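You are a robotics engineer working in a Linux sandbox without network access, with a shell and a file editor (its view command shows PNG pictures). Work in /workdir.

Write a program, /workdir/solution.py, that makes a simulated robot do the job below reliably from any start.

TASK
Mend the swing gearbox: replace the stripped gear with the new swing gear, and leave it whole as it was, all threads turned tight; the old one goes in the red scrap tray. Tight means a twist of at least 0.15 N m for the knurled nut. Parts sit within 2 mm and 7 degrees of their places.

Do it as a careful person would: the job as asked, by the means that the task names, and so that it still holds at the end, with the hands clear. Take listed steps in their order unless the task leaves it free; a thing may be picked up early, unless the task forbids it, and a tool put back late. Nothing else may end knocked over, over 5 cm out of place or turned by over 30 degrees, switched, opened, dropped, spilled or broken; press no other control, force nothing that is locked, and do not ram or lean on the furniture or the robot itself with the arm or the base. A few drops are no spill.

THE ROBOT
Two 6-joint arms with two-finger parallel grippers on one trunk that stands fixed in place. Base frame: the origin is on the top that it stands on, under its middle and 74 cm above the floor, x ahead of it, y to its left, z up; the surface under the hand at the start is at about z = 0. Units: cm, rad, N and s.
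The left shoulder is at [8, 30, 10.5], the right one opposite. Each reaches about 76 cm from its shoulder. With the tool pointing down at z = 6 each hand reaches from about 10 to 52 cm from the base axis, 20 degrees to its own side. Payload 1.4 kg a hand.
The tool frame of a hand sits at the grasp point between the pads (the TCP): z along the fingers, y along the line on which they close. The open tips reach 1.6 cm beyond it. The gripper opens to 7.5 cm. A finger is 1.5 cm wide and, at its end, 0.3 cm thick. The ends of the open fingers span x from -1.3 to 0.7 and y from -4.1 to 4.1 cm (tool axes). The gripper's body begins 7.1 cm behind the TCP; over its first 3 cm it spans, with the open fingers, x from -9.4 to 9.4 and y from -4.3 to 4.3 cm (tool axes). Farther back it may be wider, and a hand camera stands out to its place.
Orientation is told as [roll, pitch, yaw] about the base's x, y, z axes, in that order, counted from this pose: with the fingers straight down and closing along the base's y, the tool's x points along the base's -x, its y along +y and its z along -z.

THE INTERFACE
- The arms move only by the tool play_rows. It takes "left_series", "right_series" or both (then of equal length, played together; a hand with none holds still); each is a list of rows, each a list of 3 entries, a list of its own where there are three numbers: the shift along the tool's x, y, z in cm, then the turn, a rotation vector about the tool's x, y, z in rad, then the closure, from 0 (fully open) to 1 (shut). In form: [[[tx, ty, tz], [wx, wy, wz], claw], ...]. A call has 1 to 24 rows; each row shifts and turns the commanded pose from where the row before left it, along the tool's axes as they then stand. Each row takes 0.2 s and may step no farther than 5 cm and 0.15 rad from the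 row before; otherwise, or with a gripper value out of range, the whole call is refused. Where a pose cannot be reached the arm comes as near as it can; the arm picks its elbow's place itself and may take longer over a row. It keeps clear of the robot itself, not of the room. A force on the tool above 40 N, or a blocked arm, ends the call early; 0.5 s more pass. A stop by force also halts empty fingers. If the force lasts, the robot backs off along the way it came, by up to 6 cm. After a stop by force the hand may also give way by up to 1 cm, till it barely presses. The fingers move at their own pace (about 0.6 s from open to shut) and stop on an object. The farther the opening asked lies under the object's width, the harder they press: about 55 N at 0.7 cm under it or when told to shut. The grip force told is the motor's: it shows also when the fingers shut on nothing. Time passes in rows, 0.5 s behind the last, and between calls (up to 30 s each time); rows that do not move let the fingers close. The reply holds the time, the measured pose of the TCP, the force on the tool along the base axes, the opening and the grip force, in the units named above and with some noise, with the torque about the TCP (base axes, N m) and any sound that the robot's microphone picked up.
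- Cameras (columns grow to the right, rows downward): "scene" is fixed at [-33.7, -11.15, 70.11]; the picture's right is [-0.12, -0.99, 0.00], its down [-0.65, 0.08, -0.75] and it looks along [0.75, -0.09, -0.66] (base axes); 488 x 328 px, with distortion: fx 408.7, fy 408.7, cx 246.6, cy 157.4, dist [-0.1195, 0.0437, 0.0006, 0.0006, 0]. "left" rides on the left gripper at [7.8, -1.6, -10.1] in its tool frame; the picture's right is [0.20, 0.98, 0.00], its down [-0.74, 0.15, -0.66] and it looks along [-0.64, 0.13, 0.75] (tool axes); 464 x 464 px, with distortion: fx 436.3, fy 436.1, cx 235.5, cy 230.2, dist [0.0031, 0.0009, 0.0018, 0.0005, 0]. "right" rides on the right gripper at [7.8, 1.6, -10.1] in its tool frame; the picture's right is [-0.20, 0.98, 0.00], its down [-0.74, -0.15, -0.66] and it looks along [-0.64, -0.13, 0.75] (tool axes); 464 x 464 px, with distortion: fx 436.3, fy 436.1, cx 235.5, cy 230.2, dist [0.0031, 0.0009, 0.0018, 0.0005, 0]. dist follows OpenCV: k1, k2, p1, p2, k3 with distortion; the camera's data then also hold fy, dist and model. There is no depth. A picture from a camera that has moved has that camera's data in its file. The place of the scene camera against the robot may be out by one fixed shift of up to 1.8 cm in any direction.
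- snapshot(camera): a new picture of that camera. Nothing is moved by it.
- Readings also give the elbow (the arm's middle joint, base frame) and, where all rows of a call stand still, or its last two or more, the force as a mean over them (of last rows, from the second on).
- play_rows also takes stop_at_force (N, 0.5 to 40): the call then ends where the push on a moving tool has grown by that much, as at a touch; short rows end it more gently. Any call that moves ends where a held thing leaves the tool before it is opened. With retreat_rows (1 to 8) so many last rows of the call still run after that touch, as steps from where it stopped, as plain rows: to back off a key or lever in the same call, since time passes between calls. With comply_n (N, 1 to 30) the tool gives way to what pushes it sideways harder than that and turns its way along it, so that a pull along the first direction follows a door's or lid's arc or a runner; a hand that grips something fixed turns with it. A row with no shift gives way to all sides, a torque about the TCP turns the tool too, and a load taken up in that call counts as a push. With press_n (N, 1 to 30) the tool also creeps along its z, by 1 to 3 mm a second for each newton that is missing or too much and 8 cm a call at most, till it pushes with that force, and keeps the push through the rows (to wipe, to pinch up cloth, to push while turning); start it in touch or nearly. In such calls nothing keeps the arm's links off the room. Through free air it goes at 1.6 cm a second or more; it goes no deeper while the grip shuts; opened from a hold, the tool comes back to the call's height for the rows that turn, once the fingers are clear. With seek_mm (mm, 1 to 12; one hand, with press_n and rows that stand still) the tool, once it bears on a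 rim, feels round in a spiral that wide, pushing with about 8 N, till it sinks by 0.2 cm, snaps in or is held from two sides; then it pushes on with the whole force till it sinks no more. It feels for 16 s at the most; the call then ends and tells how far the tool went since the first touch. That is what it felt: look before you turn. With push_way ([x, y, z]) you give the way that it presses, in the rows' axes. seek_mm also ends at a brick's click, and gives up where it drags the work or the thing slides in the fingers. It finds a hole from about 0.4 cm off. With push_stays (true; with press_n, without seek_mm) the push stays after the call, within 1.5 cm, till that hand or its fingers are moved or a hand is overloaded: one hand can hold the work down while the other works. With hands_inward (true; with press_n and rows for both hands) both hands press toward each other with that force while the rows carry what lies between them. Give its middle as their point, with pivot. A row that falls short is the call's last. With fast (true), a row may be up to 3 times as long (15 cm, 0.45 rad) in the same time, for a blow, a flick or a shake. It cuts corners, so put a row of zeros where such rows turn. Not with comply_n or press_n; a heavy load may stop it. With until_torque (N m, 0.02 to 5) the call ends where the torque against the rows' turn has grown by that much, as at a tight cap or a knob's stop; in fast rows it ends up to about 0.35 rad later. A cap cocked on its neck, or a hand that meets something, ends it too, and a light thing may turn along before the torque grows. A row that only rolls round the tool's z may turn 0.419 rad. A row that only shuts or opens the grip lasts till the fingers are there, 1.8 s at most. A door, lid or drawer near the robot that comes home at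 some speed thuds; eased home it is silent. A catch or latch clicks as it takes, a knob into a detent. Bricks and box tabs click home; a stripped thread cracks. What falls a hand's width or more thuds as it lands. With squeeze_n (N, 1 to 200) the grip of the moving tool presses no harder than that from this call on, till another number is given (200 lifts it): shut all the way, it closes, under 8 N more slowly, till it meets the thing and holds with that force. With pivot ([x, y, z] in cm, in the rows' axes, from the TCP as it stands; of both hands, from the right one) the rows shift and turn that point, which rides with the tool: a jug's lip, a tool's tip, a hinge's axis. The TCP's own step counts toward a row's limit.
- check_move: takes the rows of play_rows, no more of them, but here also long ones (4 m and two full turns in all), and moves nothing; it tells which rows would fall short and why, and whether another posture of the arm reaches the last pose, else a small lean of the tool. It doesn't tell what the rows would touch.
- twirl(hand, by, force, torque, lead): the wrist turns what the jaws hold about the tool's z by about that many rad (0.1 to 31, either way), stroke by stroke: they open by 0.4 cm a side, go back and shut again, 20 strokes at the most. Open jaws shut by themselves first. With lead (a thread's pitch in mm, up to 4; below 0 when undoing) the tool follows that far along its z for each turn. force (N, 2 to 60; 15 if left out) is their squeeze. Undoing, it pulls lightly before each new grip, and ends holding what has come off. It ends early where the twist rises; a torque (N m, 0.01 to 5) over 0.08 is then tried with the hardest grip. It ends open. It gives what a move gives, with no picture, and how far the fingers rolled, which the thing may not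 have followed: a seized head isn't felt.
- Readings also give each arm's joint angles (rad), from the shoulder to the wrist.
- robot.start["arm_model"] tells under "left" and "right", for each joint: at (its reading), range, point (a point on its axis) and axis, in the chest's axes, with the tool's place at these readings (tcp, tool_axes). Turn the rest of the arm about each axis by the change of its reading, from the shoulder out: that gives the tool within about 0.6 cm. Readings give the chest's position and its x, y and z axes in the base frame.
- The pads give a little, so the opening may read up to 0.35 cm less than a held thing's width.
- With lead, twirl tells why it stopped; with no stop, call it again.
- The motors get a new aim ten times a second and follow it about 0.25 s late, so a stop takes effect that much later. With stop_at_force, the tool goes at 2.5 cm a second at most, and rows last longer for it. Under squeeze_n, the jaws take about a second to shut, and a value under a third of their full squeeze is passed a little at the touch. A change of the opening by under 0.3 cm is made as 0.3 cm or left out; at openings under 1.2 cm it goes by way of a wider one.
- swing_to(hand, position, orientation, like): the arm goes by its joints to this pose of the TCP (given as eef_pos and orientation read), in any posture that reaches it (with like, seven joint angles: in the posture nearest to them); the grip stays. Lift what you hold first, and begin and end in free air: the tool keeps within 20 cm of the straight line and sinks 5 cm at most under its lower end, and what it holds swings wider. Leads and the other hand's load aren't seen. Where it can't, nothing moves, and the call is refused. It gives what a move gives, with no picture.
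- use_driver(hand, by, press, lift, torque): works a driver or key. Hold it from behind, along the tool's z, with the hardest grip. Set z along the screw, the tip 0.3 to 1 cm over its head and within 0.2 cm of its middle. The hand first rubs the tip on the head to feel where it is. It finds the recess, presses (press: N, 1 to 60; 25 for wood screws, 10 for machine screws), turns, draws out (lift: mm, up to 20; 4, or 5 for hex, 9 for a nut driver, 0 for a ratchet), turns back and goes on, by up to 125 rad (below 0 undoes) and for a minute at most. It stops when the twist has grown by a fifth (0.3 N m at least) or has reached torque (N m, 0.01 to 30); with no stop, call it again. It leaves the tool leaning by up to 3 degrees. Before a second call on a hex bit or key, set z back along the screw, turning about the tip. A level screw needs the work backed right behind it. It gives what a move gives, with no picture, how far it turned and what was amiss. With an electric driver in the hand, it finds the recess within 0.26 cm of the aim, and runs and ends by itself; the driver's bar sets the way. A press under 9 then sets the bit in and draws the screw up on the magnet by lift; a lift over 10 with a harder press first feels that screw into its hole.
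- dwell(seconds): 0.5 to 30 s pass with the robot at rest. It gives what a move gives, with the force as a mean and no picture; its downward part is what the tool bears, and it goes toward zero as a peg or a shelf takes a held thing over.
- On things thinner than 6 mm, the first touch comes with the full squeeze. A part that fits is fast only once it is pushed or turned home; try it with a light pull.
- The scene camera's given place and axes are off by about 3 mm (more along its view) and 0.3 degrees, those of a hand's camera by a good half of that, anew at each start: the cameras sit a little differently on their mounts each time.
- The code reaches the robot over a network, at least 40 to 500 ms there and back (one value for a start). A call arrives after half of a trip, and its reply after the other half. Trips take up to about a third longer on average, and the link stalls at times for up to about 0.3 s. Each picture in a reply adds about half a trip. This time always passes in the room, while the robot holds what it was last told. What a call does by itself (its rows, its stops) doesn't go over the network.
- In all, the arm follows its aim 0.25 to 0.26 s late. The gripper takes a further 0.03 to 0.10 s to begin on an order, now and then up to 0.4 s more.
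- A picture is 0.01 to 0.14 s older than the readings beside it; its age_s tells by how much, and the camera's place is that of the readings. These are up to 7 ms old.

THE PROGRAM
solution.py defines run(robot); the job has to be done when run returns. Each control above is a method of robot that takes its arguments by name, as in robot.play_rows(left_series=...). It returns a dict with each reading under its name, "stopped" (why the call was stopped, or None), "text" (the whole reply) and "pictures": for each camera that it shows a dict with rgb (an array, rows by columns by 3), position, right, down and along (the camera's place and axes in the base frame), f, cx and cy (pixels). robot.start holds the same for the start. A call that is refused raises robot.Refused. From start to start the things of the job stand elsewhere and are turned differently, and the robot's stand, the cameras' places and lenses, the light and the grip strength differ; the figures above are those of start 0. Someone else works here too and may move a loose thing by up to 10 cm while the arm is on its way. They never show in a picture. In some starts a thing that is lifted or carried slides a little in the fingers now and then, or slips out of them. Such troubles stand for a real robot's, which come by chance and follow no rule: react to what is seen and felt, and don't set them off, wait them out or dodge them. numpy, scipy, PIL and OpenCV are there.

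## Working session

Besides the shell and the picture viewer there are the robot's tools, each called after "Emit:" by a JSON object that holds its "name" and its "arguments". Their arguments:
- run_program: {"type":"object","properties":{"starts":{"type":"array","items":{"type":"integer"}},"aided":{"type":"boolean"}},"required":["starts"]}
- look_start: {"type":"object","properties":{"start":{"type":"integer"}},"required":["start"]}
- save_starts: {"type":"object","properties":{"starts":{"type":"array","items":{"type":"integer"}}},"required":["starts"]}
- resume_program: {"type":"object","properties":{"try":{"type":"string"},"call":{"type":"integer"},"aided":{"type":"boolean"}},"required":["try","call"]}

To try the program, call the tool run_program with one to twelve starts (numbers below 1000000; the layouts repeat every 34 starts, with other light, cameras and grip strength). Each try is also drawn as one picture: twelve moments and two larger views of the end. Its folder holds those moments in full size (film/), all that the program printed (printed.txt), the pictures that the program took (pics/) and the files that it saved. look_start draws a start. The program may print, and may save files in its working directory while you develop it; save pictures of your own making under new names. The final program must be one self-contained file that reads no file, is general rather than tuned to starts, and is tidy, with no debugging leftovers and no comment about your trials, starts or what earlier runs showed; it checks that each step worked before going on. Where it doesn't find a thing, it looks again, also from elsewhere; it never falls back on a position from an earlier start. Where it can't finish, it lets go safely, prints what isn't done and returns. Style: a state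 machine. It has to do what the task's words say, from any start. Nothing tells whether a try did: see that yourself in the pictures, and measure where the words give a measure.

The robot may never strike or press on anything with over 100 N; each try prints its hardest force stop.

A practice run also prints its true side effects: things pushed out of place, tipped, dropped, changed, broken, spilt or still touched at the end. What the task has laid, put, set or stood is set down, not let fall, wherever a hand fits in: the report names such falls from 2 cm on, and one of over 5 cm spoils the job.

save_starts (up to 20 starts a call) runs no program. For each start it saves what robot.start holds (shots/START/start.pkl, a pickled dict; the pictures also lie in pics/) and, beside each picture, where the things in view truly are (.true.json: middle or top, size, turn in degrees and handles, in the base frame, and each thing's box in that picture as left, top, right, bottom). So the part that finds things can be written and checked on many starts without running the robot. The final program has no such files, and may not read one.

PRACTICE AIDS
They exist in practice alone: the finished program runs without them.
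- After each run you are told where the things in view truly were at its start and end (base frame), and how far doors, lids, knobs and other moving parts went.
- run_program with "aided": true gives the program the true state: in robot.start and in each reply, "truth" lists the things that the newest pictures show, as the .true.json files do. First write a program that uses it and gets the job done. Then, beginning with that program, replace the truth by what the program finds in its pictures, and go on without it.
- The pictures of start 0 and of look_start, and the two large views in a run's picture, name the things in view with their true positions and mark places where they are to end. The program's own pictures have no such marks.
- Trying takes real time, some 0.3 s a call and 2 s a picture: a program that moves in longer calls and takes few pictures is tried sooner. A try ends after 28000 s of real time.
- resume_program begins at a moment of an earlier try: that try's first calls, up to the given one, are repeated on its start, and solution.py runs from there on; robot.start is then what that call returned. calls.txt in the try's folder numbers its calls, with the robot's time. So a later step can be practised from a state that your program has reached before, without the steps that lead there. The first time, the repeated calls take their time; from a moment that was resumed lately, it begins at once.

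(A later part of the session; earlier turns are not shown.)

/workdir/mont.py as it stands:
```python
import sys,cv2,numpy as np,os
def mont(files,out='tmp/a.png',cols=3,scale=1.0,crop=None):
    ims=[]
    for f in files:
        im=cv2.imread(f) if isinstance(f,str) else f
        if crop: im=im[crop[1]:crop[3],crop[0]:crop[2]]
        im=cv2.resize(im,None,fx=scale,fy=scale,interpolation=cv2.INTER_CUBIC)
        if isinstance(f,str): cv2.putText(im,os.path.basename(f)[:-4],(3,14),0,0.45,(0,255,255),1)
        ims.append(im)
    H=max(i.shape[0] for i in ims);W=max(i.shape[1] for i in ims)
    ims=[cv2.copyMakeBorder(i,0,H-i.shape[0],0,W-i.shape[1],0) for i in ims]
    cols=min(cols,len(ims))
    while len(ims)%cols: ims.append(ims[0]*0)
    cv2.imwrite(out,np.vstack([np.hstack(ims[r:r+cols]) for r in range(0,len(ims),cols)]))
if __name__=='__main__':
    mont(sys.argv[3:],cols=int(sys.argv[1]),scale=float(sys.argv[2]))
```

Emit:
{"name": "resume_program", "arguments": {"try": "runs/008_start0", "call": 160, "aided": true}}

```text
start 0: the program ran to its end; ended at 322 s after 56 calls; force stops 0; side effects: gb nut1 is still touched; picture: runs/009_start0/film.png
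truly, at the start (base frame, cm): swing gear case middle [31.4, -14.9, 3.8], turned -57.0 degrees; new swing gear middle [17.6, 5.2, 1.5], turned -41.0 degrees; worm wheel middle [28.3, -15.3, 5.6], turned -57.0 degrees; gearbox cover middle [29.1, -16.5, 6.5], turned -57.0 degrees; knurled nut middle [26.0, -11.8, 7.0], turned -57.0 degrees; knurled nut middle [32.1, -21.2, 7.0], turned -57.0 degrees; scrap top [52.8, -29.3, 0.4], turned -10.0 degrees; red scrap tray middle [52.8, -29.3, 1.2], turned -10.0 degrees; gearbox leaflet middle [54.9, 7.1, 13.3], turned -39.0 degrees; blue spares tray middle [17.6, 5.2, 0.6], turned -41.0 degrees
truly, at the end (base frame, cm): swing gear case middle [31.4, -15.0, 3.8], turned -57.0 degrees; new swing gear middle [17.6, 5.2, 1.5], turned -41.0 degrees; worm wheel middle [28.3, -15.3, 5.6], turned -57.0 degrees; gearbox cover middle [29.1, -16.5, 6.5], turned -57.0 degrees; knurled nut middle [26.0, -11.8, 7.0], turned -57.0 degrees; knurled nut middle [32.0, -21.3, 10.0], turned 151.0 degrees; scrap top [52.8, -29.3, 0.4], turned -10.0 degrees; red scrap tray middle [52.8, -29.3, 1.2], turned -10.0 degrees; gearbox leaflet middle [54.9, 7.1, 13.3], turned -39.0 degrees; blue spares tray middle [17.6, 5.2, 0.6], turned -41.0 degrees
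292.9 p=[ 32.16 -21.32   8.73] o=[ -1.8   0.5 -52.9] e=[ 0.03 -0.11 -0.07] F=[ 0.7 -0.6 -0.6] M=[ 0.01 -0.02  0.03] w=3.21 g=0.1 
  .40 r play 1 {'squeeze_n': 20} t=294.6 p=[ 32.14 -21.28   8.72] o=[ -1.8   0.7 -52.6] e=[ 0.01 -0.07 -0.08] F=[-0.9 -0.3 -0.1] M=[ 0.01 -0.08  0.04] w=2.17 g=16.4 
  .41 r play 22  t=299.8 p=[ 32.22 -21.32   8.8 ] o=[  1.9  -0.4 118.7] e=[ 0.09 -0.11 -0.04] F=[2.8 1.9 1.5] M=[ 0.01 -0.02 -0.04] w=2.15 g=15.7 
  .42 r play 2  t=300.9 p=[ 32.12 -21.29   9.08] o=[  2.   -0.4 118.9] e=[-0.01 -0.08 -0.26] F=[-0.3 -0.2 -0.3] M=[-0.03 -0.01  0.  ] w=2.15 g=16.2 
  .43 pic #8
fix 0.88 [ 0.14  0.04 -0.02] [ 0.3  -0.12  0.2 ] tool in G [ 5.46 -0.04  9.18]
NUT [ 5.6  -0.    7.16] 0.58
RISE 0.27999999999999936
  .44 r play 1  t=302.2 p=[ 32.18 -21.28   8.85] o=[  1.9  -0.3 118.9] e=[ 0.05 -0.07  0.01] F=[ 1.  -0.5  0.3] M=[ 0.01 -0.03 -0.01] w=2.15 g=17.0 
  .45 r play 1  t=303.4 p=[ 32.19 -21.21   8.79] o=[  1.6  -0.4 119.3] e=[ 0.06 -0.   -0.05] F=[1.8 1.  0.8] M=[0.   0.02 0.03] w=3.24 g=0.1 
  .46 r play 22  t=308.5 p=[ 32.16 -21.18   8.8 ] o=[ -1.5   0.8 -52.6] e=[ 0.03  0.03 -0.04] F=[ 3.5 -0.9  1.2] M=[0.03 0.   0.04] w=3.24 g=0.0 
  .47 r play 1  t=309.5 p=[ 32.24 -21.28   8.77] o=[ -1.3   0.6 -52.5] e=[ 0.02  0.11 -0.  ] F=[ 0.7  0.5 -0.2] M=[ 0.    0.01 -0.03] w=3.24 g=0.1 
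  .48 r play 1  t=310.4 p=[ 32.22 -21.39   8.73] o=[ -1.3   0.7 -52.6] e=[ 0.01  0.09 -0.04] F=[0.4 0.9 0.5] M=[0.   0.03 0.04] w=3.24 g=0.0 
  .49 pic #9
fix 0.94 [-0.12 -0.05  0.  ] [-0.3   0.08 -0.21] tool in G [5.71 0.02 8.84]
NUT [ 5.6  -0.    6.73] 0.76
  .50 r play 1  t=311.7 p=[ 32.13 -21.39   8.75] o=[ -1.8   0.4 -52.6] e=[-0.02 -0.08 -0.02] F=[-1.7 -0.4 -1.1] M=[-0.01  0.01 -0.03] w=3.24 g=0.1 
  .51 r play 1 {'squeeze_n': 20} t=313.4 p=[ 32.23 -21.42   8.73] o=[ -1.5   0.6 -52.8] e=[ 0.08 -0.11 -0.04] F=[0.3 0.2 0.4] M=[-0.03 -0.01  0.01] w=2.15 g=16.7 
  .52 r play 22  t=318.6 p=[ 32.26 -21.38   8.73] o=[  1.5  -0.2 118.6] e=[ 0.12 -0.07 -0.08] F=[3.2 2.1 1.7] M=[-0.02 -0.02 -0.07] w=2.15 g=16.8 
  .53 r play 2  t=319.9 p=[ 32.19 -21.42   9.09] o=[  1.8  -0.3 118.9] e=[ 0.05 -0.11 -0.22] F=[-4.1 -1.9 -1.4] M=[-0.02 -0.04 -0.07] w=2.15 g=16.4 
  .54 pic #10
fix 0.88 [ 0.24  0.01 -0.11] [ 0.19 -0.07 -0.09] tool in G [ 5.49 -0.    9.3 ]
NUT [ 5.6  -0.    7.18] 0.79
RISE 0.35999999999999943
  .55 r play 2  t=321.5 p=[ 32.08 -21.51  11.2 ] o=[  2.2  -0.3 119. ] e=[-0.11 -0.09 -0.39] F=[-1.2 -0.6 -0.6] M=[ 0.04 -0.03 -0.03] w=2.15 g=16.6 
  .56 pic #11
```

```bash
cd /workdir; f=$(ls -d runs/009*); echo $f; grep -E -B3 'RISE' $f/printed.txt | grep -v pic| cut -c1-200; grep -E 'play 2 ' $f/printed.txt | cut -c1-200; python3 mont.py 4 0.9 $(ls $f/pics/*right.png | tail -n 4)
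```

```text
runs/009_start0
fix 0.87 [0.22 0.01 0.02] [ 0.26 -0.02 -0.08] tool in G [ 5.53 -0.01  8.8 ]
NUT [5.6  0.   6.65] 0.78
RISE 0.009999999999999787
--
fix 0.87 [0.13 0.03 0.01] [ 0.25 -0.03  0.12] tool in G [ 5.53 -0.    8.85]
NUT [5.6  0.   6.69] 0.76
RISE 0.02999999999999936
--
fix 0.88 [ 0.15  0.01 -0.02] [ 0.2  -0.08  0.08] tool in G [5.44 0.01 8.99]
NUT [ 5.6  -0.    6.73] 0.75
RISE 0.019999999999999574
--
fix 0.88 [ 0.14  0.04 -0.02] [ 0.3  -0.12  0.2 ] tool in G [ 5.46 -0.04  9.18]
NUT [ 5.6  -0.    7.16] 0.58
RISE 0.27999999999999936
--
fix 0.88 [ 0.24  0.01 -0.11] [ 0.19 -0.07 -0.09] tool in G [ 5.49 -0.    9.3 ]
NUT [ 5.6  -0.    7.18] 0.79
RISE 0.35999999999999943
  .7 r play 2  t=242.4 p=[ 32.17 -21.34   8.7 ] o=[  1.8   0.  118.5] e=[ 0.05 -0.14 -0.48] F=[ 0.8 -1.5 -3. ] M=[-0.05  0.05 -0.01] w=2.15 g=16.2 
  .18 r play 2  t=261.3 p=[ 32.16 -21.33   8.75] o=[  1.8  -0.3 118.7] e=[ 0.02 -0.1  -0.49] F=[-2.  -1.3 -5.6] M=[-0.03 -0.07  0.01] w=2.19 g=16.0 
  .31 r play 2  t=282.1 p=[ 32.15 -21.3    8.87] o=[  2.3  -0.4 118.9] e=[-0.01 -0.01 -0.46] F=[-0.9 -1.4 -4.1] M=[-0.03 -0.09 -0.01] w=2.21 g=16.3 
  .42 r play 2  t=300.9 p=[ 32.12 -21.29   9.08] o=[  2.   -0.4 118.9] e=[-0.01 -0.08 -0.26] F=[-0.3 -0.2 -0.3] M=[-0.03 -0.01  0.  ] w=2.15 g=16.2 
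  .53 r play 2  t=319.9 p=[ 32.19 -21.42   9.09] o=[  1.8  -0.3 118.9] e=[ 0.05 -0.11 -0.22] F=[-4.1 -1.9 -1.4] M=[-0.02 -0.04 -0.07] w=2.15 g=16.4 
  .55 r play 2  t=321.5 p=[ 32.08 -21.51  11.2 ] o=[  2.2  -0.3 119. ] e=[-0.11 -0.09 -0.39] F=[-1.2 -0.6 -0.6] M=[ 0.04 -0.03 -0.03] w=2.15 g=16.6 
```

View /workdir/tmp/a.png

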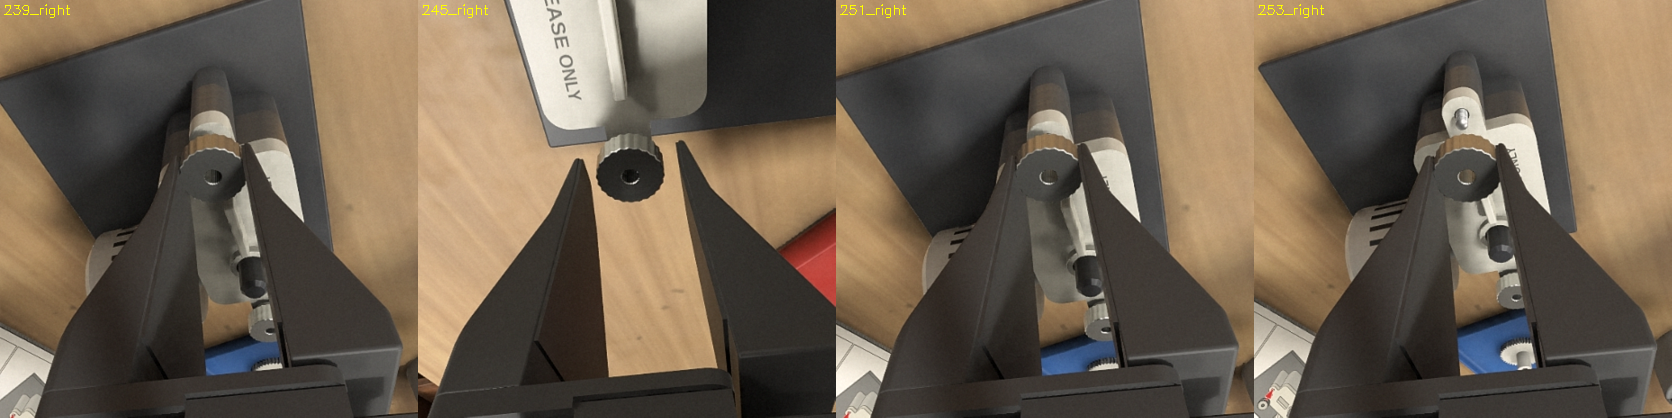

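```bash
cd /workdir && ls && ls dev runs && cat dev/geo.py dev/vis.py
```

```text
dev
mont.py
pics
runs
shots
solution.py
start0
tmp
dev:
__pycache__
arm.py
cam.py
dbg.py
exp.py
geo.py
kin.py
lib.py
models.py
plot.py
t1.py
t2.py
t3.py
t4.py
t5.py
t6.py
tool.py
vis.py

runs:
003_start0
004_start0
005_start0
006_start0
006_start12
007_start0
008_start0
009_start0
import cv2
import numpy as np
from scipy.spatial import ConvexHull
from scipy.spatial.transform import Rotation

# ---------------------------------------------------------------- geometry

DOWN = np.diag([-1.0, 1.0, -1.0])   # the tool's axes with the fingers straight down
UP = np.array([0.0, 0.0, 1.0])


def rot(vector):
    return Rotation.from_rotvec(np.array(vector, float)).as_matrix()


def rotvec(matrix):
    return Rotation.from_matrix(matrix).as_rotvec()


def frame(place=(0, 0, 0), axes=np.eye(3)):
    pose = np.eye(4)
    pose[:3, :3], pose[:3, 3] = axes, place
    return pose


def shift(x=0.0, y=0.0, z=0.0):
    return frame((x, y, z))


def spin(angle):
    return frame(axes=rot((0, 0, angle)))


def nudge(step):
    """The pose change made of a shift step[:3] and a turn step[3:]."""
    return frame(step[:3], rot(step[3:]))


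def inv(pose):
    return frame(-pose[:3, :3].T @ pose[:3, 3], pose[:3, :3].T)


def gap(a, b):
    """Shift and turn from pose a to pose b, in a's axes."""
    change = inv(a) @ b
    return np.r_[change[:3, 3], rotvec(change[:3, :3])]


def apply(pose, points):
    return np.asarray(points, float) @ pose[:3, :3].T + pose[:3, 3]


def norm(vector):
    return float(np.linalg.norm(vector))


def wrap(angle):
    return (angle + np.pi) % (2 * np.pi) - np.pi


def heading(pose):
    return float(np.arctan2(pose[1, 0], pose[0, 0]))


def tilt(pose):
    return float(np.arccos(np.clip(abs(pose[2, 2]), 0, 1)))

from geo import *

# ---------------------------------------------------------------- shapes and pictures

NEAR, FAR = 1, -1


def outline(x, y, z, half_x, half_y, radius, count):
    """Points and tangents, anticlockwise round a level rectangle with round corners."""
    angles = np.concatenate([np.linspace(k, k + 1, 13) for k in range(4)]) * np.pi / 2
    signs = np.repeat([[1, 1], [-1, 1], [-1, -1], [1, -1]], 13, axis=0)
    path = signs * [half_x - radius, half_y - radius] + radius * np.c_[np.cos(angles), np.sin(angles)]
    path = np.vstack([path, path[:1]]) + [x, y]
    run = np.r_[0, np.cumsum(np.linalg.norm(np.diff(path, axis=0), axis=1))]

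    def at(where):
        return np.c_[[np.interp(where % run[-1], run, path[:, k]) for k in (0, 1)]].T

    where = (np.arange(count) + 0.5) / count * run[-1]
    way = at(where + 0.05) - at(where - 0.05)
    way /= np.linalg.norm(way, axis=1)[:, None]
    return np.c_[at(where), np.full(count, z)], np.c_[way, np.zeros(count)]


def hull(points):
    """The planes that bound a convex body."""
    return np.unique(ConvexHull(points).equations.round(5), axis=0)


def hidden(points, eye, bodies, slack):
    """Which points lie behind or inside one of the convex bodies, these shrunk by slack."""
    result = np.zeros(len(points), bool)
    for planes in bodies:
        near = points @ planes[:, :3].T + planes[:, 3] + slack
        far = planes[:, :3] @ eye + planes[:, 3] + slack
        cross = near / np.where(abs(near - far) < 1e-9, 1e-9, near - far)
        enter = np.where(near > 0, np.where(far > 0, 2, cross), 0).max(axis=1)
        leave = np.where((near <= 0) & (far > 0), cross, 1).min(axis=1)
        result |= enter < leave
    return result


class Shape:
    """A thing as its edges and the convex bodies that can hide them.

    An edge's shade is 1 where the thing is lighter than what lies beside it, -1 where it is
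    darker and 0 where that depends on the light. A rim's side is NEAR or FAR where only that half
    of it counts which is turned toward, or away from, the eye.
    """

    def __init__(self, *shapes):
        self.edges = [edge for shape in shapes for edge in shape.edges]
        self.flanks = [flank for shape in shapes for flank in shape.flanks]
        self.bodies = [body for shape in shapes for body in shape.bodies]

    def rim(self, x, y, z, half_x, half_y, radius, count, shade=0, side=0, where=None, pose=np.eye(4)):
        points, ways = outline(x, y, z, half_x, half_y, radius, count)
        keep = where(points) if where else slice(None)
        self.edges.append((apply(pose, points[keep]), ways[keep] @ pose[:3, :3].T, shade, side * pose[:3, 2]))
        return self

    def ring(self, x, y, z, radius, count, shade=0, side=0, where=None, pose=np.eye(4)):
        return self.rim(x, y, z, radius, radius, radius, count, shade, side, where, pose)

    def line(self, start, end, count, shade=0):
        way = np.subtract(end, start)
        points = start + np.outer((np.arange(count) + 0.5) / count, way)
        self.edges.append((points, np.tile(way / norm(way), (count, 1)), shade, np.zeros(3)))
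        return self

    def flank(self, x, y, low, high, radius, count, shade=0, pose=np.eye(4)):
        """The two lines where the sight grazes a cylinder."""
        self.flanks.append((pose @ shift(x, y), low, high, radius, count, shade))
        return self

    def block(self, x, y, low, high, half_x, half_y, radius, pose=np.eye(4)):
        angles = np.concatenate([np.linspace(k, k + 1, 5) for k in range(4)]) * np.pi / 2
        signs = np.repeat([[1, 1], [-1, 1], [-1, -1], [1, -1]], 5, axis=0)
        plan = signs * [half_x - radius, half_y - radius] + radius * np.c_[np.cos(angles), np.sin(angles)]
        corners = [(x + u, y + v, z) for u, v in plan for z in (low, high)]
        self.bodies.append(hull(apply(pose, corners)))
        return self

    def drum(self, x, y, low, high, radius, pose=np.eye(4)):
        return self.block(x, y, low, high, radius, radius, radius, pose)

    def placed(self, pose, edges=True):
        moved = Shape()
        moved.bodies = [planes @ inv(pose) for planes in self.bodies]
        if edges:
            moved.edges = [(apply(pose, points), ways @ pose[:3, :3].T, shade, pose[:3, :3] @ side)
                           for points, ways, shade, side in self.edges]
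            moved.flanks = [(pose @ flank[0],) + flank[1:] for flank in self.flanks]
        return moved

    def seen_from(self, eye):
        """Points, tangents and shades of all edges, and which of them count from this eye."""
        edges = [(points, ways, shade, (np.cross(ways, side) * (eye - points)).sum(axis=1) >= 0)
                 for points, ways, shade, side in self.edges]
        for pose, low, high, radius, count, shade in self.flanks:
            x, y, _ = apply(inv(pose), eye)
            spread = np.arccos(min(1.0, radius / max(np.hypot(x, y), 1e-6)))
            heights = low + (high - low) * (np.arange(count) + 0.5) / count
            for side in (1, -1):
                angle = np.arctan2(y, x) + side * spread
                points = [(radius * np.cos(angle), radius * np.sin(angle), z) for z in heights]
                edges.append((apply(pose, points), np.tile(side * pose[:3, 2], (count, 1)), shade,
                              np.ones(count, bool)))
        return (np.vstack([e[0] for e in edges]), np.vstack([e[1] for e in edges]),
                np.concatenate([np.full(len(e[0]), e[2]) for e in edges]), np.concatenate([e[3] for e in edges]))


class Picture:
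    """One picture with its lens. Points and poses are given in the camera's frame."""

    def __init__(self, data):
        self.rgb = cv2.GaussianBlur(np.asarray(data["rgb"], np.float32)[..., :3], (0, 0), 0.6)
        self.focal = np.array([data["f"], data.get("fy", data["f"])])
        self.centre = np.array([data["cx"], data["cy"]])
        self.lens = np.array(data.get("dist", np.zeros(5)), float)
        axes = np.array([data["right"], data["down"], data["along"]], float).T
        self.told = frame(data["position"], Rotation.from_matrix(axes).as_matrix())
        self.size = np.array(self.rgb.shape[1::-1])
        self.screens = []   # bodies that stand in the view, such as the fingers

    def pixels(self, points):
        depth = np.maximum(points[..., 2], 0.1)
        x, y = np.clip(points[..., 0] / depth, -1.2, 1.2), np.clip(points[..., 1] / depth, -1.2, 1.2)
        k1, k2, p1, p2, k3 = self.lens
        rr = x * x + y * y
        grow = 1 + rr * (k1 + rr * (k2 + rr * k3))
        u = x * grow + 2 * p1 * x * y + p2 * (rr + 2 * x * x)
        v = y * grow + p1 * (rr + 2 * y * y) + 2 * p2 * x * y
        return np.stack([u, v], axis=-1) * self.focal + self.centre

    def within(self, pixels, border=0):
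        return ((pixels >= border) & (pixels <= self.size - 1 - border)).all(axis=-1)

    def sample(self, pixels, image=None):
        """The image's values at an n by m array of pixel places."""
        grid = pixels.astype(np.float32)
        return cv2.remap(self.rgb if image is None else image, grid[..., 0], grid[..., 1],
                         cv2.INTER_LINEAR, borderMode=cv2.BORDER_REPLICATE)

    def normals(self, points, ways):
        """Pixels of edge points, the edges' normals toward the thing, and how squarely they show."""
        pixels = self.pixels(points)
        along = self.pixels(points + 0.01 * ways) - pixels
        length = np.linalg.norm(along, axis=1) + 1e-9
        inward = np.c_[along[:, 1], -along[:, 0]] / length[:, None]
        return pixels, inward, length * points[:, 2] / (0.01 * self.focal[0])

    def in_view(self, shape, pose, screens=()):
        """The shape's edge points that show at this pose: points, tangents, shades, and a mask."""
        eye = inv(pose)[:3, 3]
        points, ways, shades, keep = shape.seen_from(eye)
        seen = apply(pose, points)
        pixels, _, square = self.normals(seen, ways @ pose[:3, :3].T)
        keep &= self.within(pixels, 4) & (square > 0.25) & (seen[:, 2] > 2)
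        keep &= ~hidden(points, eye, shape.bodies, 0.03)
        keep &= ~hidden(seen, np.zeros(3), self.screens + list(screens), -0.08)
        return points[keep], ways[keep], shades[keep], keep

    def contrast(self, pixels, inward, shades, reach):
        """The edge strength across each edge point, at half pixels from -reach to reach."""
        steps = np.arange(-reach - 1, reach + 1.1, 0.5)
        across = pixels[:, None] + steps[None, :, None] * inward[:, None]
        along = np.c_[-inward[:, 1], inward[:, 0]][:, None]
        profile = sum(self.sample(across + k * along) for k in (-1.2, 0, 1.2)) / 3
        change = profile[:, 4:] - profile[:, :-4]
        strength = np.sqrt((change ** 2).mean(axis=2))
        return strength * (change.sum(axis=2) * shades[:, None] >= 0), steps[2:-2]

    def offsets(self, pixels, inward, shades, reach):
        """How far the nearest clear edge lies inward of each point, and how clear it is (0 to 1)."""
        strength, steps = self.contrast(pixels, inward, shades, reach)
        before, here, after = strength[:, :-2], strength[:, 1:-1], strength[:, 2:]
        merit = ((here >= before) & (here > after)) * here / (here + 14)
        best = (merit * np.exp(-0.7 * (steps[1:-1] / reach) ** 2)).argmax(axis=1)
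        pick = np.arange(len(best)), best
        bend = np.minimum(before[pick] - 2 * here[pick] + after[pick], -1e-6)
        fine = np.clip(0.5 * (before[pick] - after[pick]) / bend, -0.5, 0.5)
        return steps[1:-1][best] + 0.5 * fine, np.clip((merit[pick] - 0.15) / 0.45, 0, 1)

    def fit(self, shape, pose, expected, doubt, reaches=(9, 6, 4, 3, 2, 2), screens=()):
        """Moves the pose till the shape's edges lie on the picture's.

        doubt says how far it may stray from the expected pose: cm along, then rad about, that
        pose's own axes. Returns the pose and the share of its edges that were found (0 to 1).
        """
        pull = 1 / np.asarray(doubt, float)
        share = 0.0
        for reach in reaches:
            points, ways, shades, _ = self.in_view(shape, pose, screens)
            if len(points) < 12:
                return pose, 0.0
            pixels, inward, _ = self.normals(apply(pose, points), ways @ pose[:3, :3].T)
            offset, clear = self.offsets(pixels, inward, shades, reach)
            slopes = np.stack([((self.pixels(apply(pose @ nudge(1e-4 * axis), points)) - pixels)
                                * inward).sum(axis=1) / 1e-4 for axis in np.eye(6)], axis=1)
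            stray, step = gap(expected, pose), np.zeros(6)
            for scale in np.geomspace(reach, max(0.5, reach / 6), 6):
                weight = 0.3 * clear / (1 + ((offset - slopes @ step) / scale) ** 2) ** 2
                step = np.linalg.solve(slopes.T @ (slopes * weight[:, None]) + np.diag(pull ** 2),
                                       slopes.T @ (weight * offset) - pull ** 2 * stray)
            pose = pose @ nudge(step)
            share = float(np.mean(clear * np.exp(-0.5 * (offset - slopes @ step) ** 2)))
        return pose, share
```

```bash
cd /workdir && cat dev/models.py dev/arm.py dev/dbg.py dev/exp.py dev/tool.py solution.py
```

```text
from vis import *

# ---------------------------------------------------------------- the things' shapes
# A part's frame has its origin under its middle, z up. The gearbox's lies on the table under
# the cover's middle, with x along the line of the studs and y toward the motor.

TIP = 1.55   # how far the fingertips reach beyond the TCP


def finger_edges(width):
    path = np.array([(-5.18, 0.18, -4), (-3.53, 0.1, -2), (-2.6, 0.03, -1), (-1.72, -0.03, 0), (-1.01, -0.03, 0.8),
                     (-0.39, -0.03, 1.45), (0.57, 0, 1.53), (0.74, 0.19, 1.4), (0.71, 0.33, 0.9), (0.72, 0.48, 0),
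                     (0.67, 0.68, -1), (0.74, 0.97, -2), (0.72, 1.43, -3), (0.74, 1.81, -4)])
    shape = Shape()
    for side in (1, -1):
        corners = ((path + [0, width / 2, 0]) * [1, side, 1])[::-side]
        for start, end in zip(corners, corners[1:]):
            shape.line(start, end, 6, -1)
    return shape.block(-1.5, 0, -9, -7, 3.5, 6, 0.1)


def finger_bodies(width):
    """The fingers and the gripper's body in the tool's frame. A cut is z, x from, x to, thickness."""
    cuts = [(1.55, -0.4, 0.72, 0.2), (-1.8, -3.4, 0.75, 0.9), (-7.5, -8.0, 0.75, 3.2)]
    bodies = [hull([(x, side * (width / 2 + y), z) for z, low, high, thick in pair for x in (low, high)
                    for y in (0, thick)]) for side in (1, -1) for pair in (cuts[:2], cuts[1:])]
    return bodies + Shape().block(-1.5, 0, -9, -7, 3.7, 6, 0.1).bodies


def stand_shape():
    """The base plate and the motor."""
    shape = Shape().rim(0, 2.8, 0.87, 8.5, 7.5, 0.1, 130, -1, FAR).rim(0, 2.8, 0.39, 8.5, 7.5, 0.1, 130, -1, NEAR)
    axis = shift(-3.6, 0, 4.3) @ frame(axes=rot((-np.pi / 2, 0, 0)))
    return shape.block(0, 2.8, 0, 0.87, 8.5, 7.5, 0.1).drum(0, 0, 3.7, 8.6, 3.3, axis).drum(0, 0, 2, 4, 0.8, axis)


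def slot_shape():
    """The motor's cooling slots."""
    shape = Shape()
    for number in range(-4, 5):
        place = shift(-3.6, 0, 4.31) @ frame(axes=rot((0, number * np.pi / 12, 0))) @ shift(z=3.32)
        corners = apply(place, [(0.15, 4.8, 0), (0.15, 7.2, 0), (-0.15, 7.2, 0), (-0.15, 4.8, 0)])
        for k in range(4):
            shape.line(corners[k], corners[(k + 1) % 4], (4, 1)[k % 2], -1)
    return shape


def case_shape():
    return Shape().block(0, 0, 0, 5.4, 4.6, 2.8, 0.9).block(0, 0, 0, 5.4, 6.4, 0.8, 0.8)


def cover_shape():
    def beside_ears(points):
        return abs(points[:, 1]) > 0.9

    shape = Shape().rim(0, 0, 0.92, 4.61, 2.81, 0.92, 120, 1, FAR, beside_ears)
    shape.rim(0, 0, 0.04, 4.61, 2.81, 0.92, 120, 1, NEAR, beside_ears)
    return shape.block(0, 0, 0, 0.9, 4.6, 2.8, 0.9).block(0, 0, 0, 0.9, 6.4, 0.8, 0.8).block(1.65, 0, 0, 2.1, 1.5, 0.2, 0.01)


def nut_shape():
    return Shape().ring(0, 0, 1.4, 1.13, 30).drum(0, 0, 0.5, 1.4, 1.12)


def wheel_shape():
    return Shape().ring(0, 0, 5.03, 0.64, 16, -1, FAR).flank(0, 0, 3.8, 5, 0.64, 6, -1).drum(0, 0, 0, 5.1, 0.64)

from models import *

# ---------------------------------------------------------------- the arms

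JOINTS = [0, 1, 3, 4, 5, 6]   # the third of the seven joints that are told does not move
FULL_OPEN = 7.5


class Chain:
    """An arm's kinematics, from the model that comes with the start."""

    def __init__(self, start, side):
        model = start["arm_model"][side]
        chest = frame(start["chest position"], np.array(start["chest axes"]).T)
        self.home = np.array(model["at"])[JOINTS]
        self.limits = np.array(model["range"])[JOINTS]
        self.points = apply(chest, np.array(model["point"])[JOINTS])
        self.axes = np.array(model["axis"])[JOINTS] @ chest[:3, :3].T
        self.axes /= np.linalg.norm(self.axes, axis=1)[:, None]
        self.tool = chest @ frame(model["tcp"], Rotation.from_matrix(np.array(model["tool_axes"]).T).as_matrix())
        self.base = self.points[0, :2]

    def links(self, angles):
        """The tool's pose, and a point on each joint's axis and that axis."""
        pose, points, axes = np.eye(4), [], []
        turns = Rotation.from_rotvec(self.axes * (angles - self.home)[:, None]).as_matrix()
        for point, axis, turn in zip(self.points, self.axes, turns):
            points.append(apply(pose, point))
            axes.append(pose[:3, :3] @ axis)
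            pose = pose @ frame(point - turn @ point, turn)
        return pose @ self.tool, np.array(points), np.array(axes)

    def pose(self, angles):
        return self.links(angles)[0]

    def bearing(self, place):
        return float(np.arctan2(place[1] - self.base[1], place[0] - self.base[0]))

    def angles(self, pose, guess=None):
        """The joint angles for a pose, whatever their ranges; None where it is too far."""
        if guess is None:
            guess = self.home.copy()
            bearing = self.bearing(pose[:3, 3])
            guess[0] = bearing * self.axes[0, 2]
            guess[5] = wrap(heading(pose @ frame(axes=DOWN)) - bearing) * self.axes[5, 2]
        for _ in range(30):
            now, points, axes = self.links(guess)
            miss = np.r_[pose[:3, 3] - now[:3, 3], 20 * rotvec(pose[:3, :3] @ now[:3, :3].T)]
            if abs(miss).max() < 1e-3:
                return guess
            slopes = np.vstack([np.cross(axes, now[:3, 3] - points).T, 20 * axes.T])
            step = slopes.T @ np.linalg.solve(slopes @ slopes.T + 0.3 * np.eye(6), miss)
            guess = guess + step * min(1.0, 0.5 / abs(step).max())
        return None

    def margin(self, angles):
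        """How far the joints are from their ends, in rad."""
        if angles is None:
            return -1.0
        return float(np.minimum(angles - self.limits[:, 0], self.limits[:, 1] - angles).min())


class Arm:
    """One arm. Poses are true ones: the readings plus the joints' errors as far as learnt."""

    def __init__(self, robot, side, start):
        self.robot, self.side = robot, side
        self.chain = Chain(start, side)
        self.errors = np.zeros(6)
        self.read(robot.start)
        self.command = self.told.copy()
        self.claw = 0.0
        self.told_mount = inv(self.told_pose(start)) @ Picture(start["pictures"][side]).told
        self.mount = self.told_mount.copy()

    def told_pose(self, reply):
        axes = Rotation.from_euler("xyz", reply[self.side + "_orientation"]).as_matrix() @ DOWN
        return frame(reply[self.side + "_eef_pos"], axes)

    def read(self, reply):
        self.reply = reply
        self.told = self.told_pose(reply)
        self.joints = np.array(reply[self.side + "_joint angles"])[JOINTS]
        self.force = np.array(reply.get(self.side + "_mean force", reply[self.side + "_force"]))
        self.width = reply[self.side + "_grip_width"]
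        self.squeeze = reply[self.side + "_grasp_force"]

    def corrected(self, pose, sign=1):
        """The true pose for a told one, or with sign -1 the told pose for a true one."""
        angles = self.chain.angles(pose)
        return pose if angles is None else self.chain.pose(angles + sign * self.errors)

    @property
    def pose(self):
        return self.corrected(self.told)

    def margin(self, pose):
        angles = self.chain.angles(pose)
        return self.chain.margin(None if angles is None else angles - self.errors)

    def play(self, commands, **options):
        """Plays one row for each commanded pose; False where the arm was stopped on the way."""
        for first in range(0, len(commands), 24):
            rows = []
            for command in commands[first:first + 24]:
                step = gap(self.command, command)
                rows.append([step[:3].tolist(), step[3:].tolist(), self.claw])
                self.command = command
            self.read(self.robot.play_rows(**{self.side + "_series": rows}, **options))
            dbg(self, 'play %d %s' % (len(rows), options or ''))
            cut = bool(self.reply["stopped"]) or "out of reach" in self.reply["text"]
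            if cut or "press_n" in options:
                self.command = self.told.copy()
            if cut:
                return False
        return True

    def sync(self):
        """In free air no joint rests farther from its command than its friction allows."""
        now, asked = self.chain.angles(self.told, self.joints), self.chain.angles(self.command, self.joints)
        if now is not None and asked is not None:
            self.command = self.chain.pose(now + np.clip(asked - now, -0.007, 0.007))

    def line(self, goal, step, start=None):
        """Commands along the straight way to a commanded pose."""
        start = self.command if start is None else start
        way = gap(start, goal)
        count = int(max(1, np.ceil(norm(way[:3]) / step), np.ceil(norm(way[3:]) / 0.13)))
        return [start @ nudge(way * (k + 1) / count) for k in range(count)]

    def move(self, goal, step=2.0, **options):
        return self.play(self.line(self.corrected(goal, -1), step), **options)

    def settle(self, goal, within=0.05, tries=8):
        """Goes to a pose in free air and works off what the joints' friction leaves."""
        aim = self.corrected(goal, -1)
        if not self.play(self.line(aim, 1.5)):
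            return False
        self.sync()
        for _ in range(tries):
            miss = gap(self.told, aim)
            if norm(miss[:3]) < within and norm(miss[3:]) < within / 5:
                break
            if not self.play(self.line(self.command @ nudge(0.8 * miss), 1.0)):
                return False
            self.sync()
        return True

    def open(self, width):
        self.claw = float(np.clip(1 - width / FULL_OPEN, 0, 1))
        self.play([self.command])

    def shut(self, force):
        self.claw = 1.0
        self.play([self.command], squeeze_n=force)

    def roll(self, angle, rise=0.0, **options):
        """Turns the hand about the upright through the TCP, anticlockwise seen from above."""
        count = int(np.ceil(abs(angle) / 0.14))
        start = self.corrected(self.command)
        poses = [shift(z=rise * k / count) @ start @ spin(-angle * k / count) for k in range(1, count + 1)]
        return self.play([self.corrected(pose, -1) for pose in poses], **options)

    def look(self):
        """A picture from the hand; its pose is where the camera truly is, as far as known."""
        data = self.robot.snapshot(camera=self.side)["pictures"][self.side]
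        picture = Picture(data)
        picture.pose = self.pose @ self.mount
        picture.screens = [planes @ self.mount for planes in finger_bodies(self.width)]
        dbg_pic(self, data, picture)
        return picture

    def learn_mount(self, picture):
        """Finds how the camera sits on the hand from where it shows the fingers."""
        picture.screens, screens = [], picture.screens
        expected = inv(self.told_mount)
        tool, share = picture.fit(finger_edges(self.width), expected, expected, [0.15] * 3 + [0.0025] * 3,
                                  (14, 10, 8, 6, 4, 3, 2))
        picture.screens = screens
        return inv(tool), share

import pickle,numpy as np,builtins,cv2
from geo import *
np.set_printoptions(precision=2,suppress=True,linewidth=200)
LOG=[];N=[0];QUIET=[False]
def dbg(a,tag):
    N[0]+=1;r=a.reply
    extra=[l for l in r['text'].split('\n') if not l.startswith(('left_','right_','chest','time','left joints','right joints'))]
    o=np.degrees(Rotation.from_matrix(a.told[:3,:3]@DOWN).as_euler('xyz'))
    print(f"  .{N[0]} {a.side[0]} {tag} t={r['time']} p={a.told[:3,3]} o={np.round(o,1)} e={a.told[:3,3]-a.command[:3,3]} F={np.round(a.force,1)} M={np.array(r[a.side+'_moment'])} w={a.width} g={a.squeeze}",r['stopped'] or '',*extra)
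def dbg_pic(a,data,p):
    N[0]+=1;p.raw=data['rgb'];p.n=N[0]
    LOG.append(dict(pictures={a.side:data},T=a.told.copy(),q=a.joints.copy(),w=a.width,h=a.side,mount=a.mount.copy(),pose=p.pose.copy(),n=N[0],errors=a.errors.copy()));print(f'  .{N[0]} pic #{len(LOG)-1}')
def save(): pickle.dump(LOG,open('log.pkl','wb'))
builtins.dbg=dbg;builtins.dbg_pic=dbg_pic
from dbg import *
from arm import *
import json
def setup(robot,start,side):
    st=pickle.load(open(f'/workdir/shots/{start}/start.pkl','rb'));a=Arm(robot,side,st)
    p=Picture(st['pictures'][side]);w=a.width;a.width=7.5;a.mount,s=a.learn_mount(p);a.width=w;print('mount',s,a.mount[:3,3]-a.told_mount[:3,3])
    c=[x for x in json.load(open(f'/workdir/shots/{start}/pics/000_scene.true.json'))['things'] if x['name']=='gearbox cover'][0]
    if a.squeeze>3: a.claw=1.0
    else: a.claw=1-a.width/7.5
    return a,shift(*c['centre'][:2])@spin(np.radians(c['yaw']))
def down(x,y,z,yaw): return shift(x,y,z)@spin(yaw)@frame(axes=DOWN)
def fix(a,G,shape,wide=False):
    p=a.look();T0=inv(p.pose)@G;rng=np.random.default_rng(0);best=[]
    for k in range(8 if wide else 1):
        T1=T0@nudge(rng.normal(size=6)*[.25,.25,.25,.01,.01,.01]*(k>0))
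        best.append(p.fit(shape,T1,T0,[.4,.4,.4,.02,.02,.02],(14,9,6,4,3) if wide else (7,5,3)))
    T=max(best,key=lambda b:b[1])[0]
    T,s=p.fit(Shape(shape,slot_shape()),T,T0,[.4,.4,.4,.02,.02,.02],(3,2,2));LOG[-1]['fit']=T;a.pic=p;a.T=T
    N_=p.pose@T;g=gap(G,N_);print('fix %.2f'%s,g[:3],np.degrees(g[3:]),'tool in G',(inv(N_)@a.pose)[:3,3]);return N_

def nut_z(a,x,z):
    E=a.T@shift(x,0,z);scr=[b@inv(a.T) for b in Shape(stand_shape(),case_shape()).bodies]
    T,s=a.pic.fit(nut_shape(),E,E,[.02,.02,.3,.005,.005,.001],(6,4,3,2));p=(inv(a.T)@T)[:3,3];print('NUT',p,'%.2f'%s);return p[2]
import pickle,glob,json,os
from vis import *
np.set_printoptions(precision=3,suppress=True,linewidth=170)
def snaps(run): return [r for r in pickle.load(open(glob.glob(f'/workdir/runs/{run:03d}_*/log.pkl')[0],'rb')) if 'T' in r]
def finger_bodies(w):
    out=[]
    for s in(1,-1):
        for secs in ([(1.55,-0.7,0.5,0.2),(1.0,-1.1,0.75,0.4),(0,-1.85,0.8,0.55),(-2,-3.1,0.9,0.85)],[(-2,-3.1,0.9,0.85),(-4.5,-4.5,0.9,1.7),(-7.5,-5.5,0.9,2.9)]):
            out.append(hull([(x,s*(w/2+t),z) for z,a,b,th in secs for x in(a,b) for t in(0,th)]))
    out.append(hull([(x,y,z) for x in(-5,2.3) for y in(-6,6) for z in(-7,-9)]))
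    return out
def load(r):
    p=Picture(r['pictures'][r['h']]);p.raw=r['pictures'][r['h']]['rgb'];p.mount=inv(r['T'])@p.told
    p.screens=[b@p.mount for b in finger_bodies(r['w'])];return p
def overlay(p,items,k=2,box=None):
    im=cv2.resize(p.raw[...,::-1].copy(),None,fx=k,fy=k,interpolation=cv2.INTER_CUBIC)
    for shape,T in items:
        P,W,S,_=p.in_view(shape,T)
        if not len(P): continue
        px,n,_=p.normals(apply(T,P),W@T[:3,:3].T);o,c=p.offsets(px,n,S,3)
        for u,oo,cc in zip(px,o,c):
            col=(0,255,0) if abs(oo)<0.8 and cc>0.3 else (0,0,255)
            cv2.circle(im,tuple(np.round(((u+0.5)*k-0.5)*8).astype(int)),8,col,-1,cv2.LINE_AA,3)
    return im if box is None else im[box[1]*k:box[3]*k,box[0]*k:box[2]*k]
def rect(p,T,z,x0=-8,x1=8,y0=-4,y1=4,k=50,gamma=1):
    X,Y=np.meshgrid(np.arange(x0,x1,1/k),-np.arange(-y1,-y0,1/k))
    uv=p.pixels(apply(T,np.stack([X,Y,X*0+z],-1))).astype(np.float32)
    im=cv2.remap((255*(p.raw[...,::-1]/255.)**gamma).astype(np.uint8),uv[...,0],uv[...,1],cv2.INTER_CUBIC)
    for i in range(y1-y0): im[i*k,::4]=(0,255,255) if i==y1 else (0,160,0)
    for i in range(x1-x0): im[::4,i*k]=(0,255,255) if i==-x0 else (0,160,0)
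    return im
def bundle(make,par,free,views,reaches=(5,3,2,2),sig=0.3,doubt=[1,1,1,.1,.1,.1]):
    """views: list of [picture,pose,(key)]; make(par,key)->Shape"""
    par=dict(par);p0=dict(par)
    for reach in reaches:
        keys={v[2] for v in views}
        base={k:make(par,k) for k in keys};pert={k:[make({**par,f:par[f]+1e-3},k) for f in free] for k in keys}
        H=np.eye(len(free))/sig**2;g=-np.array([par[f]-p0[f] for f in free])/sig**2;back=[]
        for v in views:
            p,T,key=v[:3];E=v[3] if len(v)>3 else T;T,sh=p.fit(base[key],T,E,doubt,(reach,reach));v[1]=T
            P,W,S,keep=p.in_view(base[key],T);px,n,_=p.normals(apply(T,P),W@T[:3,:3].T);o,c=p.offsets(px,n,S,reach)
            eye=inv(T)[:3,3]
            def d(Q): return ((p.pixels(Q)-px)*n).sum(1)
            A=np.stack([d(apply(T@nudge(1e-4*a),P))/1e-4 for a in np.eye(6)],1)
            def pts(m):
                Q=m.seen_from(eye)[0];return Q[keep] if len(Q)==len(keep) else P
            B=np.stack([d(apply(T,pts(m)))/1e-3 for m in pert[key]],1)
            w=0.3*c/(1+(o/(reach/2.5))**2)**2
            AA=np.linalg.inv(A.T@(A*w[:,None])+np.diag(1/np.array(doubt)**2));AB=A.T@(B*w[:,None])
            H+=B.T@(B*w[:,None])-AB.T@AA@AB;g+=B.T@(w*o)-AB.T@AA@(A.T@(w*o)-gap(E,T)/np.array(doubt)**2);back.append((AA,AB,sh))
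        dx=np.linalg.solve(H,g)
        for f,x in zip(free,dx): par[f]+=x
        for v,(AA,AB,_) in zip(views,back): v[1]=v[1]@nudge(-AA@AB@dx)
    sd=np.sqrt(np.diag(np.linalg.inv(H)))
    print(', '.join(f'{f}={par[f]:.3f}'+(f'(+-{s:.2f})' if s>0.02 else '') for f,s in zip(free,sd)));print('share',np.array([b[2] for b in back]))
    return par
import sys;sys.path.insert(0,'/workdir/dev')
from exp import *
def run(robot):
  try:
    a,G=setup(robot,0,'right')
    sh=Shape(stand_shape(),case_shape(),cover_shape().placed(shift(z=5.4)),nut_shape().placed(shift(5.6,0,6.3),False),nut_shape().placed(shift(-5.6,0,6.3),False),wheel_shape().placed(shift(-1.4,0,3)))
    G=fix(a,G,sh,True)
    y0=np.pi/2-1.5
    z=6.6
    for k in range(8):
        a.settle(G@down(5.6,0,z+2.15,y0),0.1,2);G=fix(a,G,sh);z=nut_z(a,5.6,z)
        a.settle(G@down(5.6,0,z+2.15,y0),0.1,2)
        a.shut(20)
        a.roll(3.0,0.04)
        z0=a.told[2,3];c=a.command.copy()
        a.play([shift(z=0.25)@c,shift(z=0.5)@c]);G=fix(a,G,sh);nut_z(a,5.6,z+a.told[2,3]-z0)
        print('RISE',a.told[2,3]-z0)
        if a.told[2,3]-z0>0.33: break
        a.play([c])
        a.open(3.2)
        a.roll(-3.0)
    a.move(shift(z=2.5)@a.pose);a.look()
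  finally: save()
```

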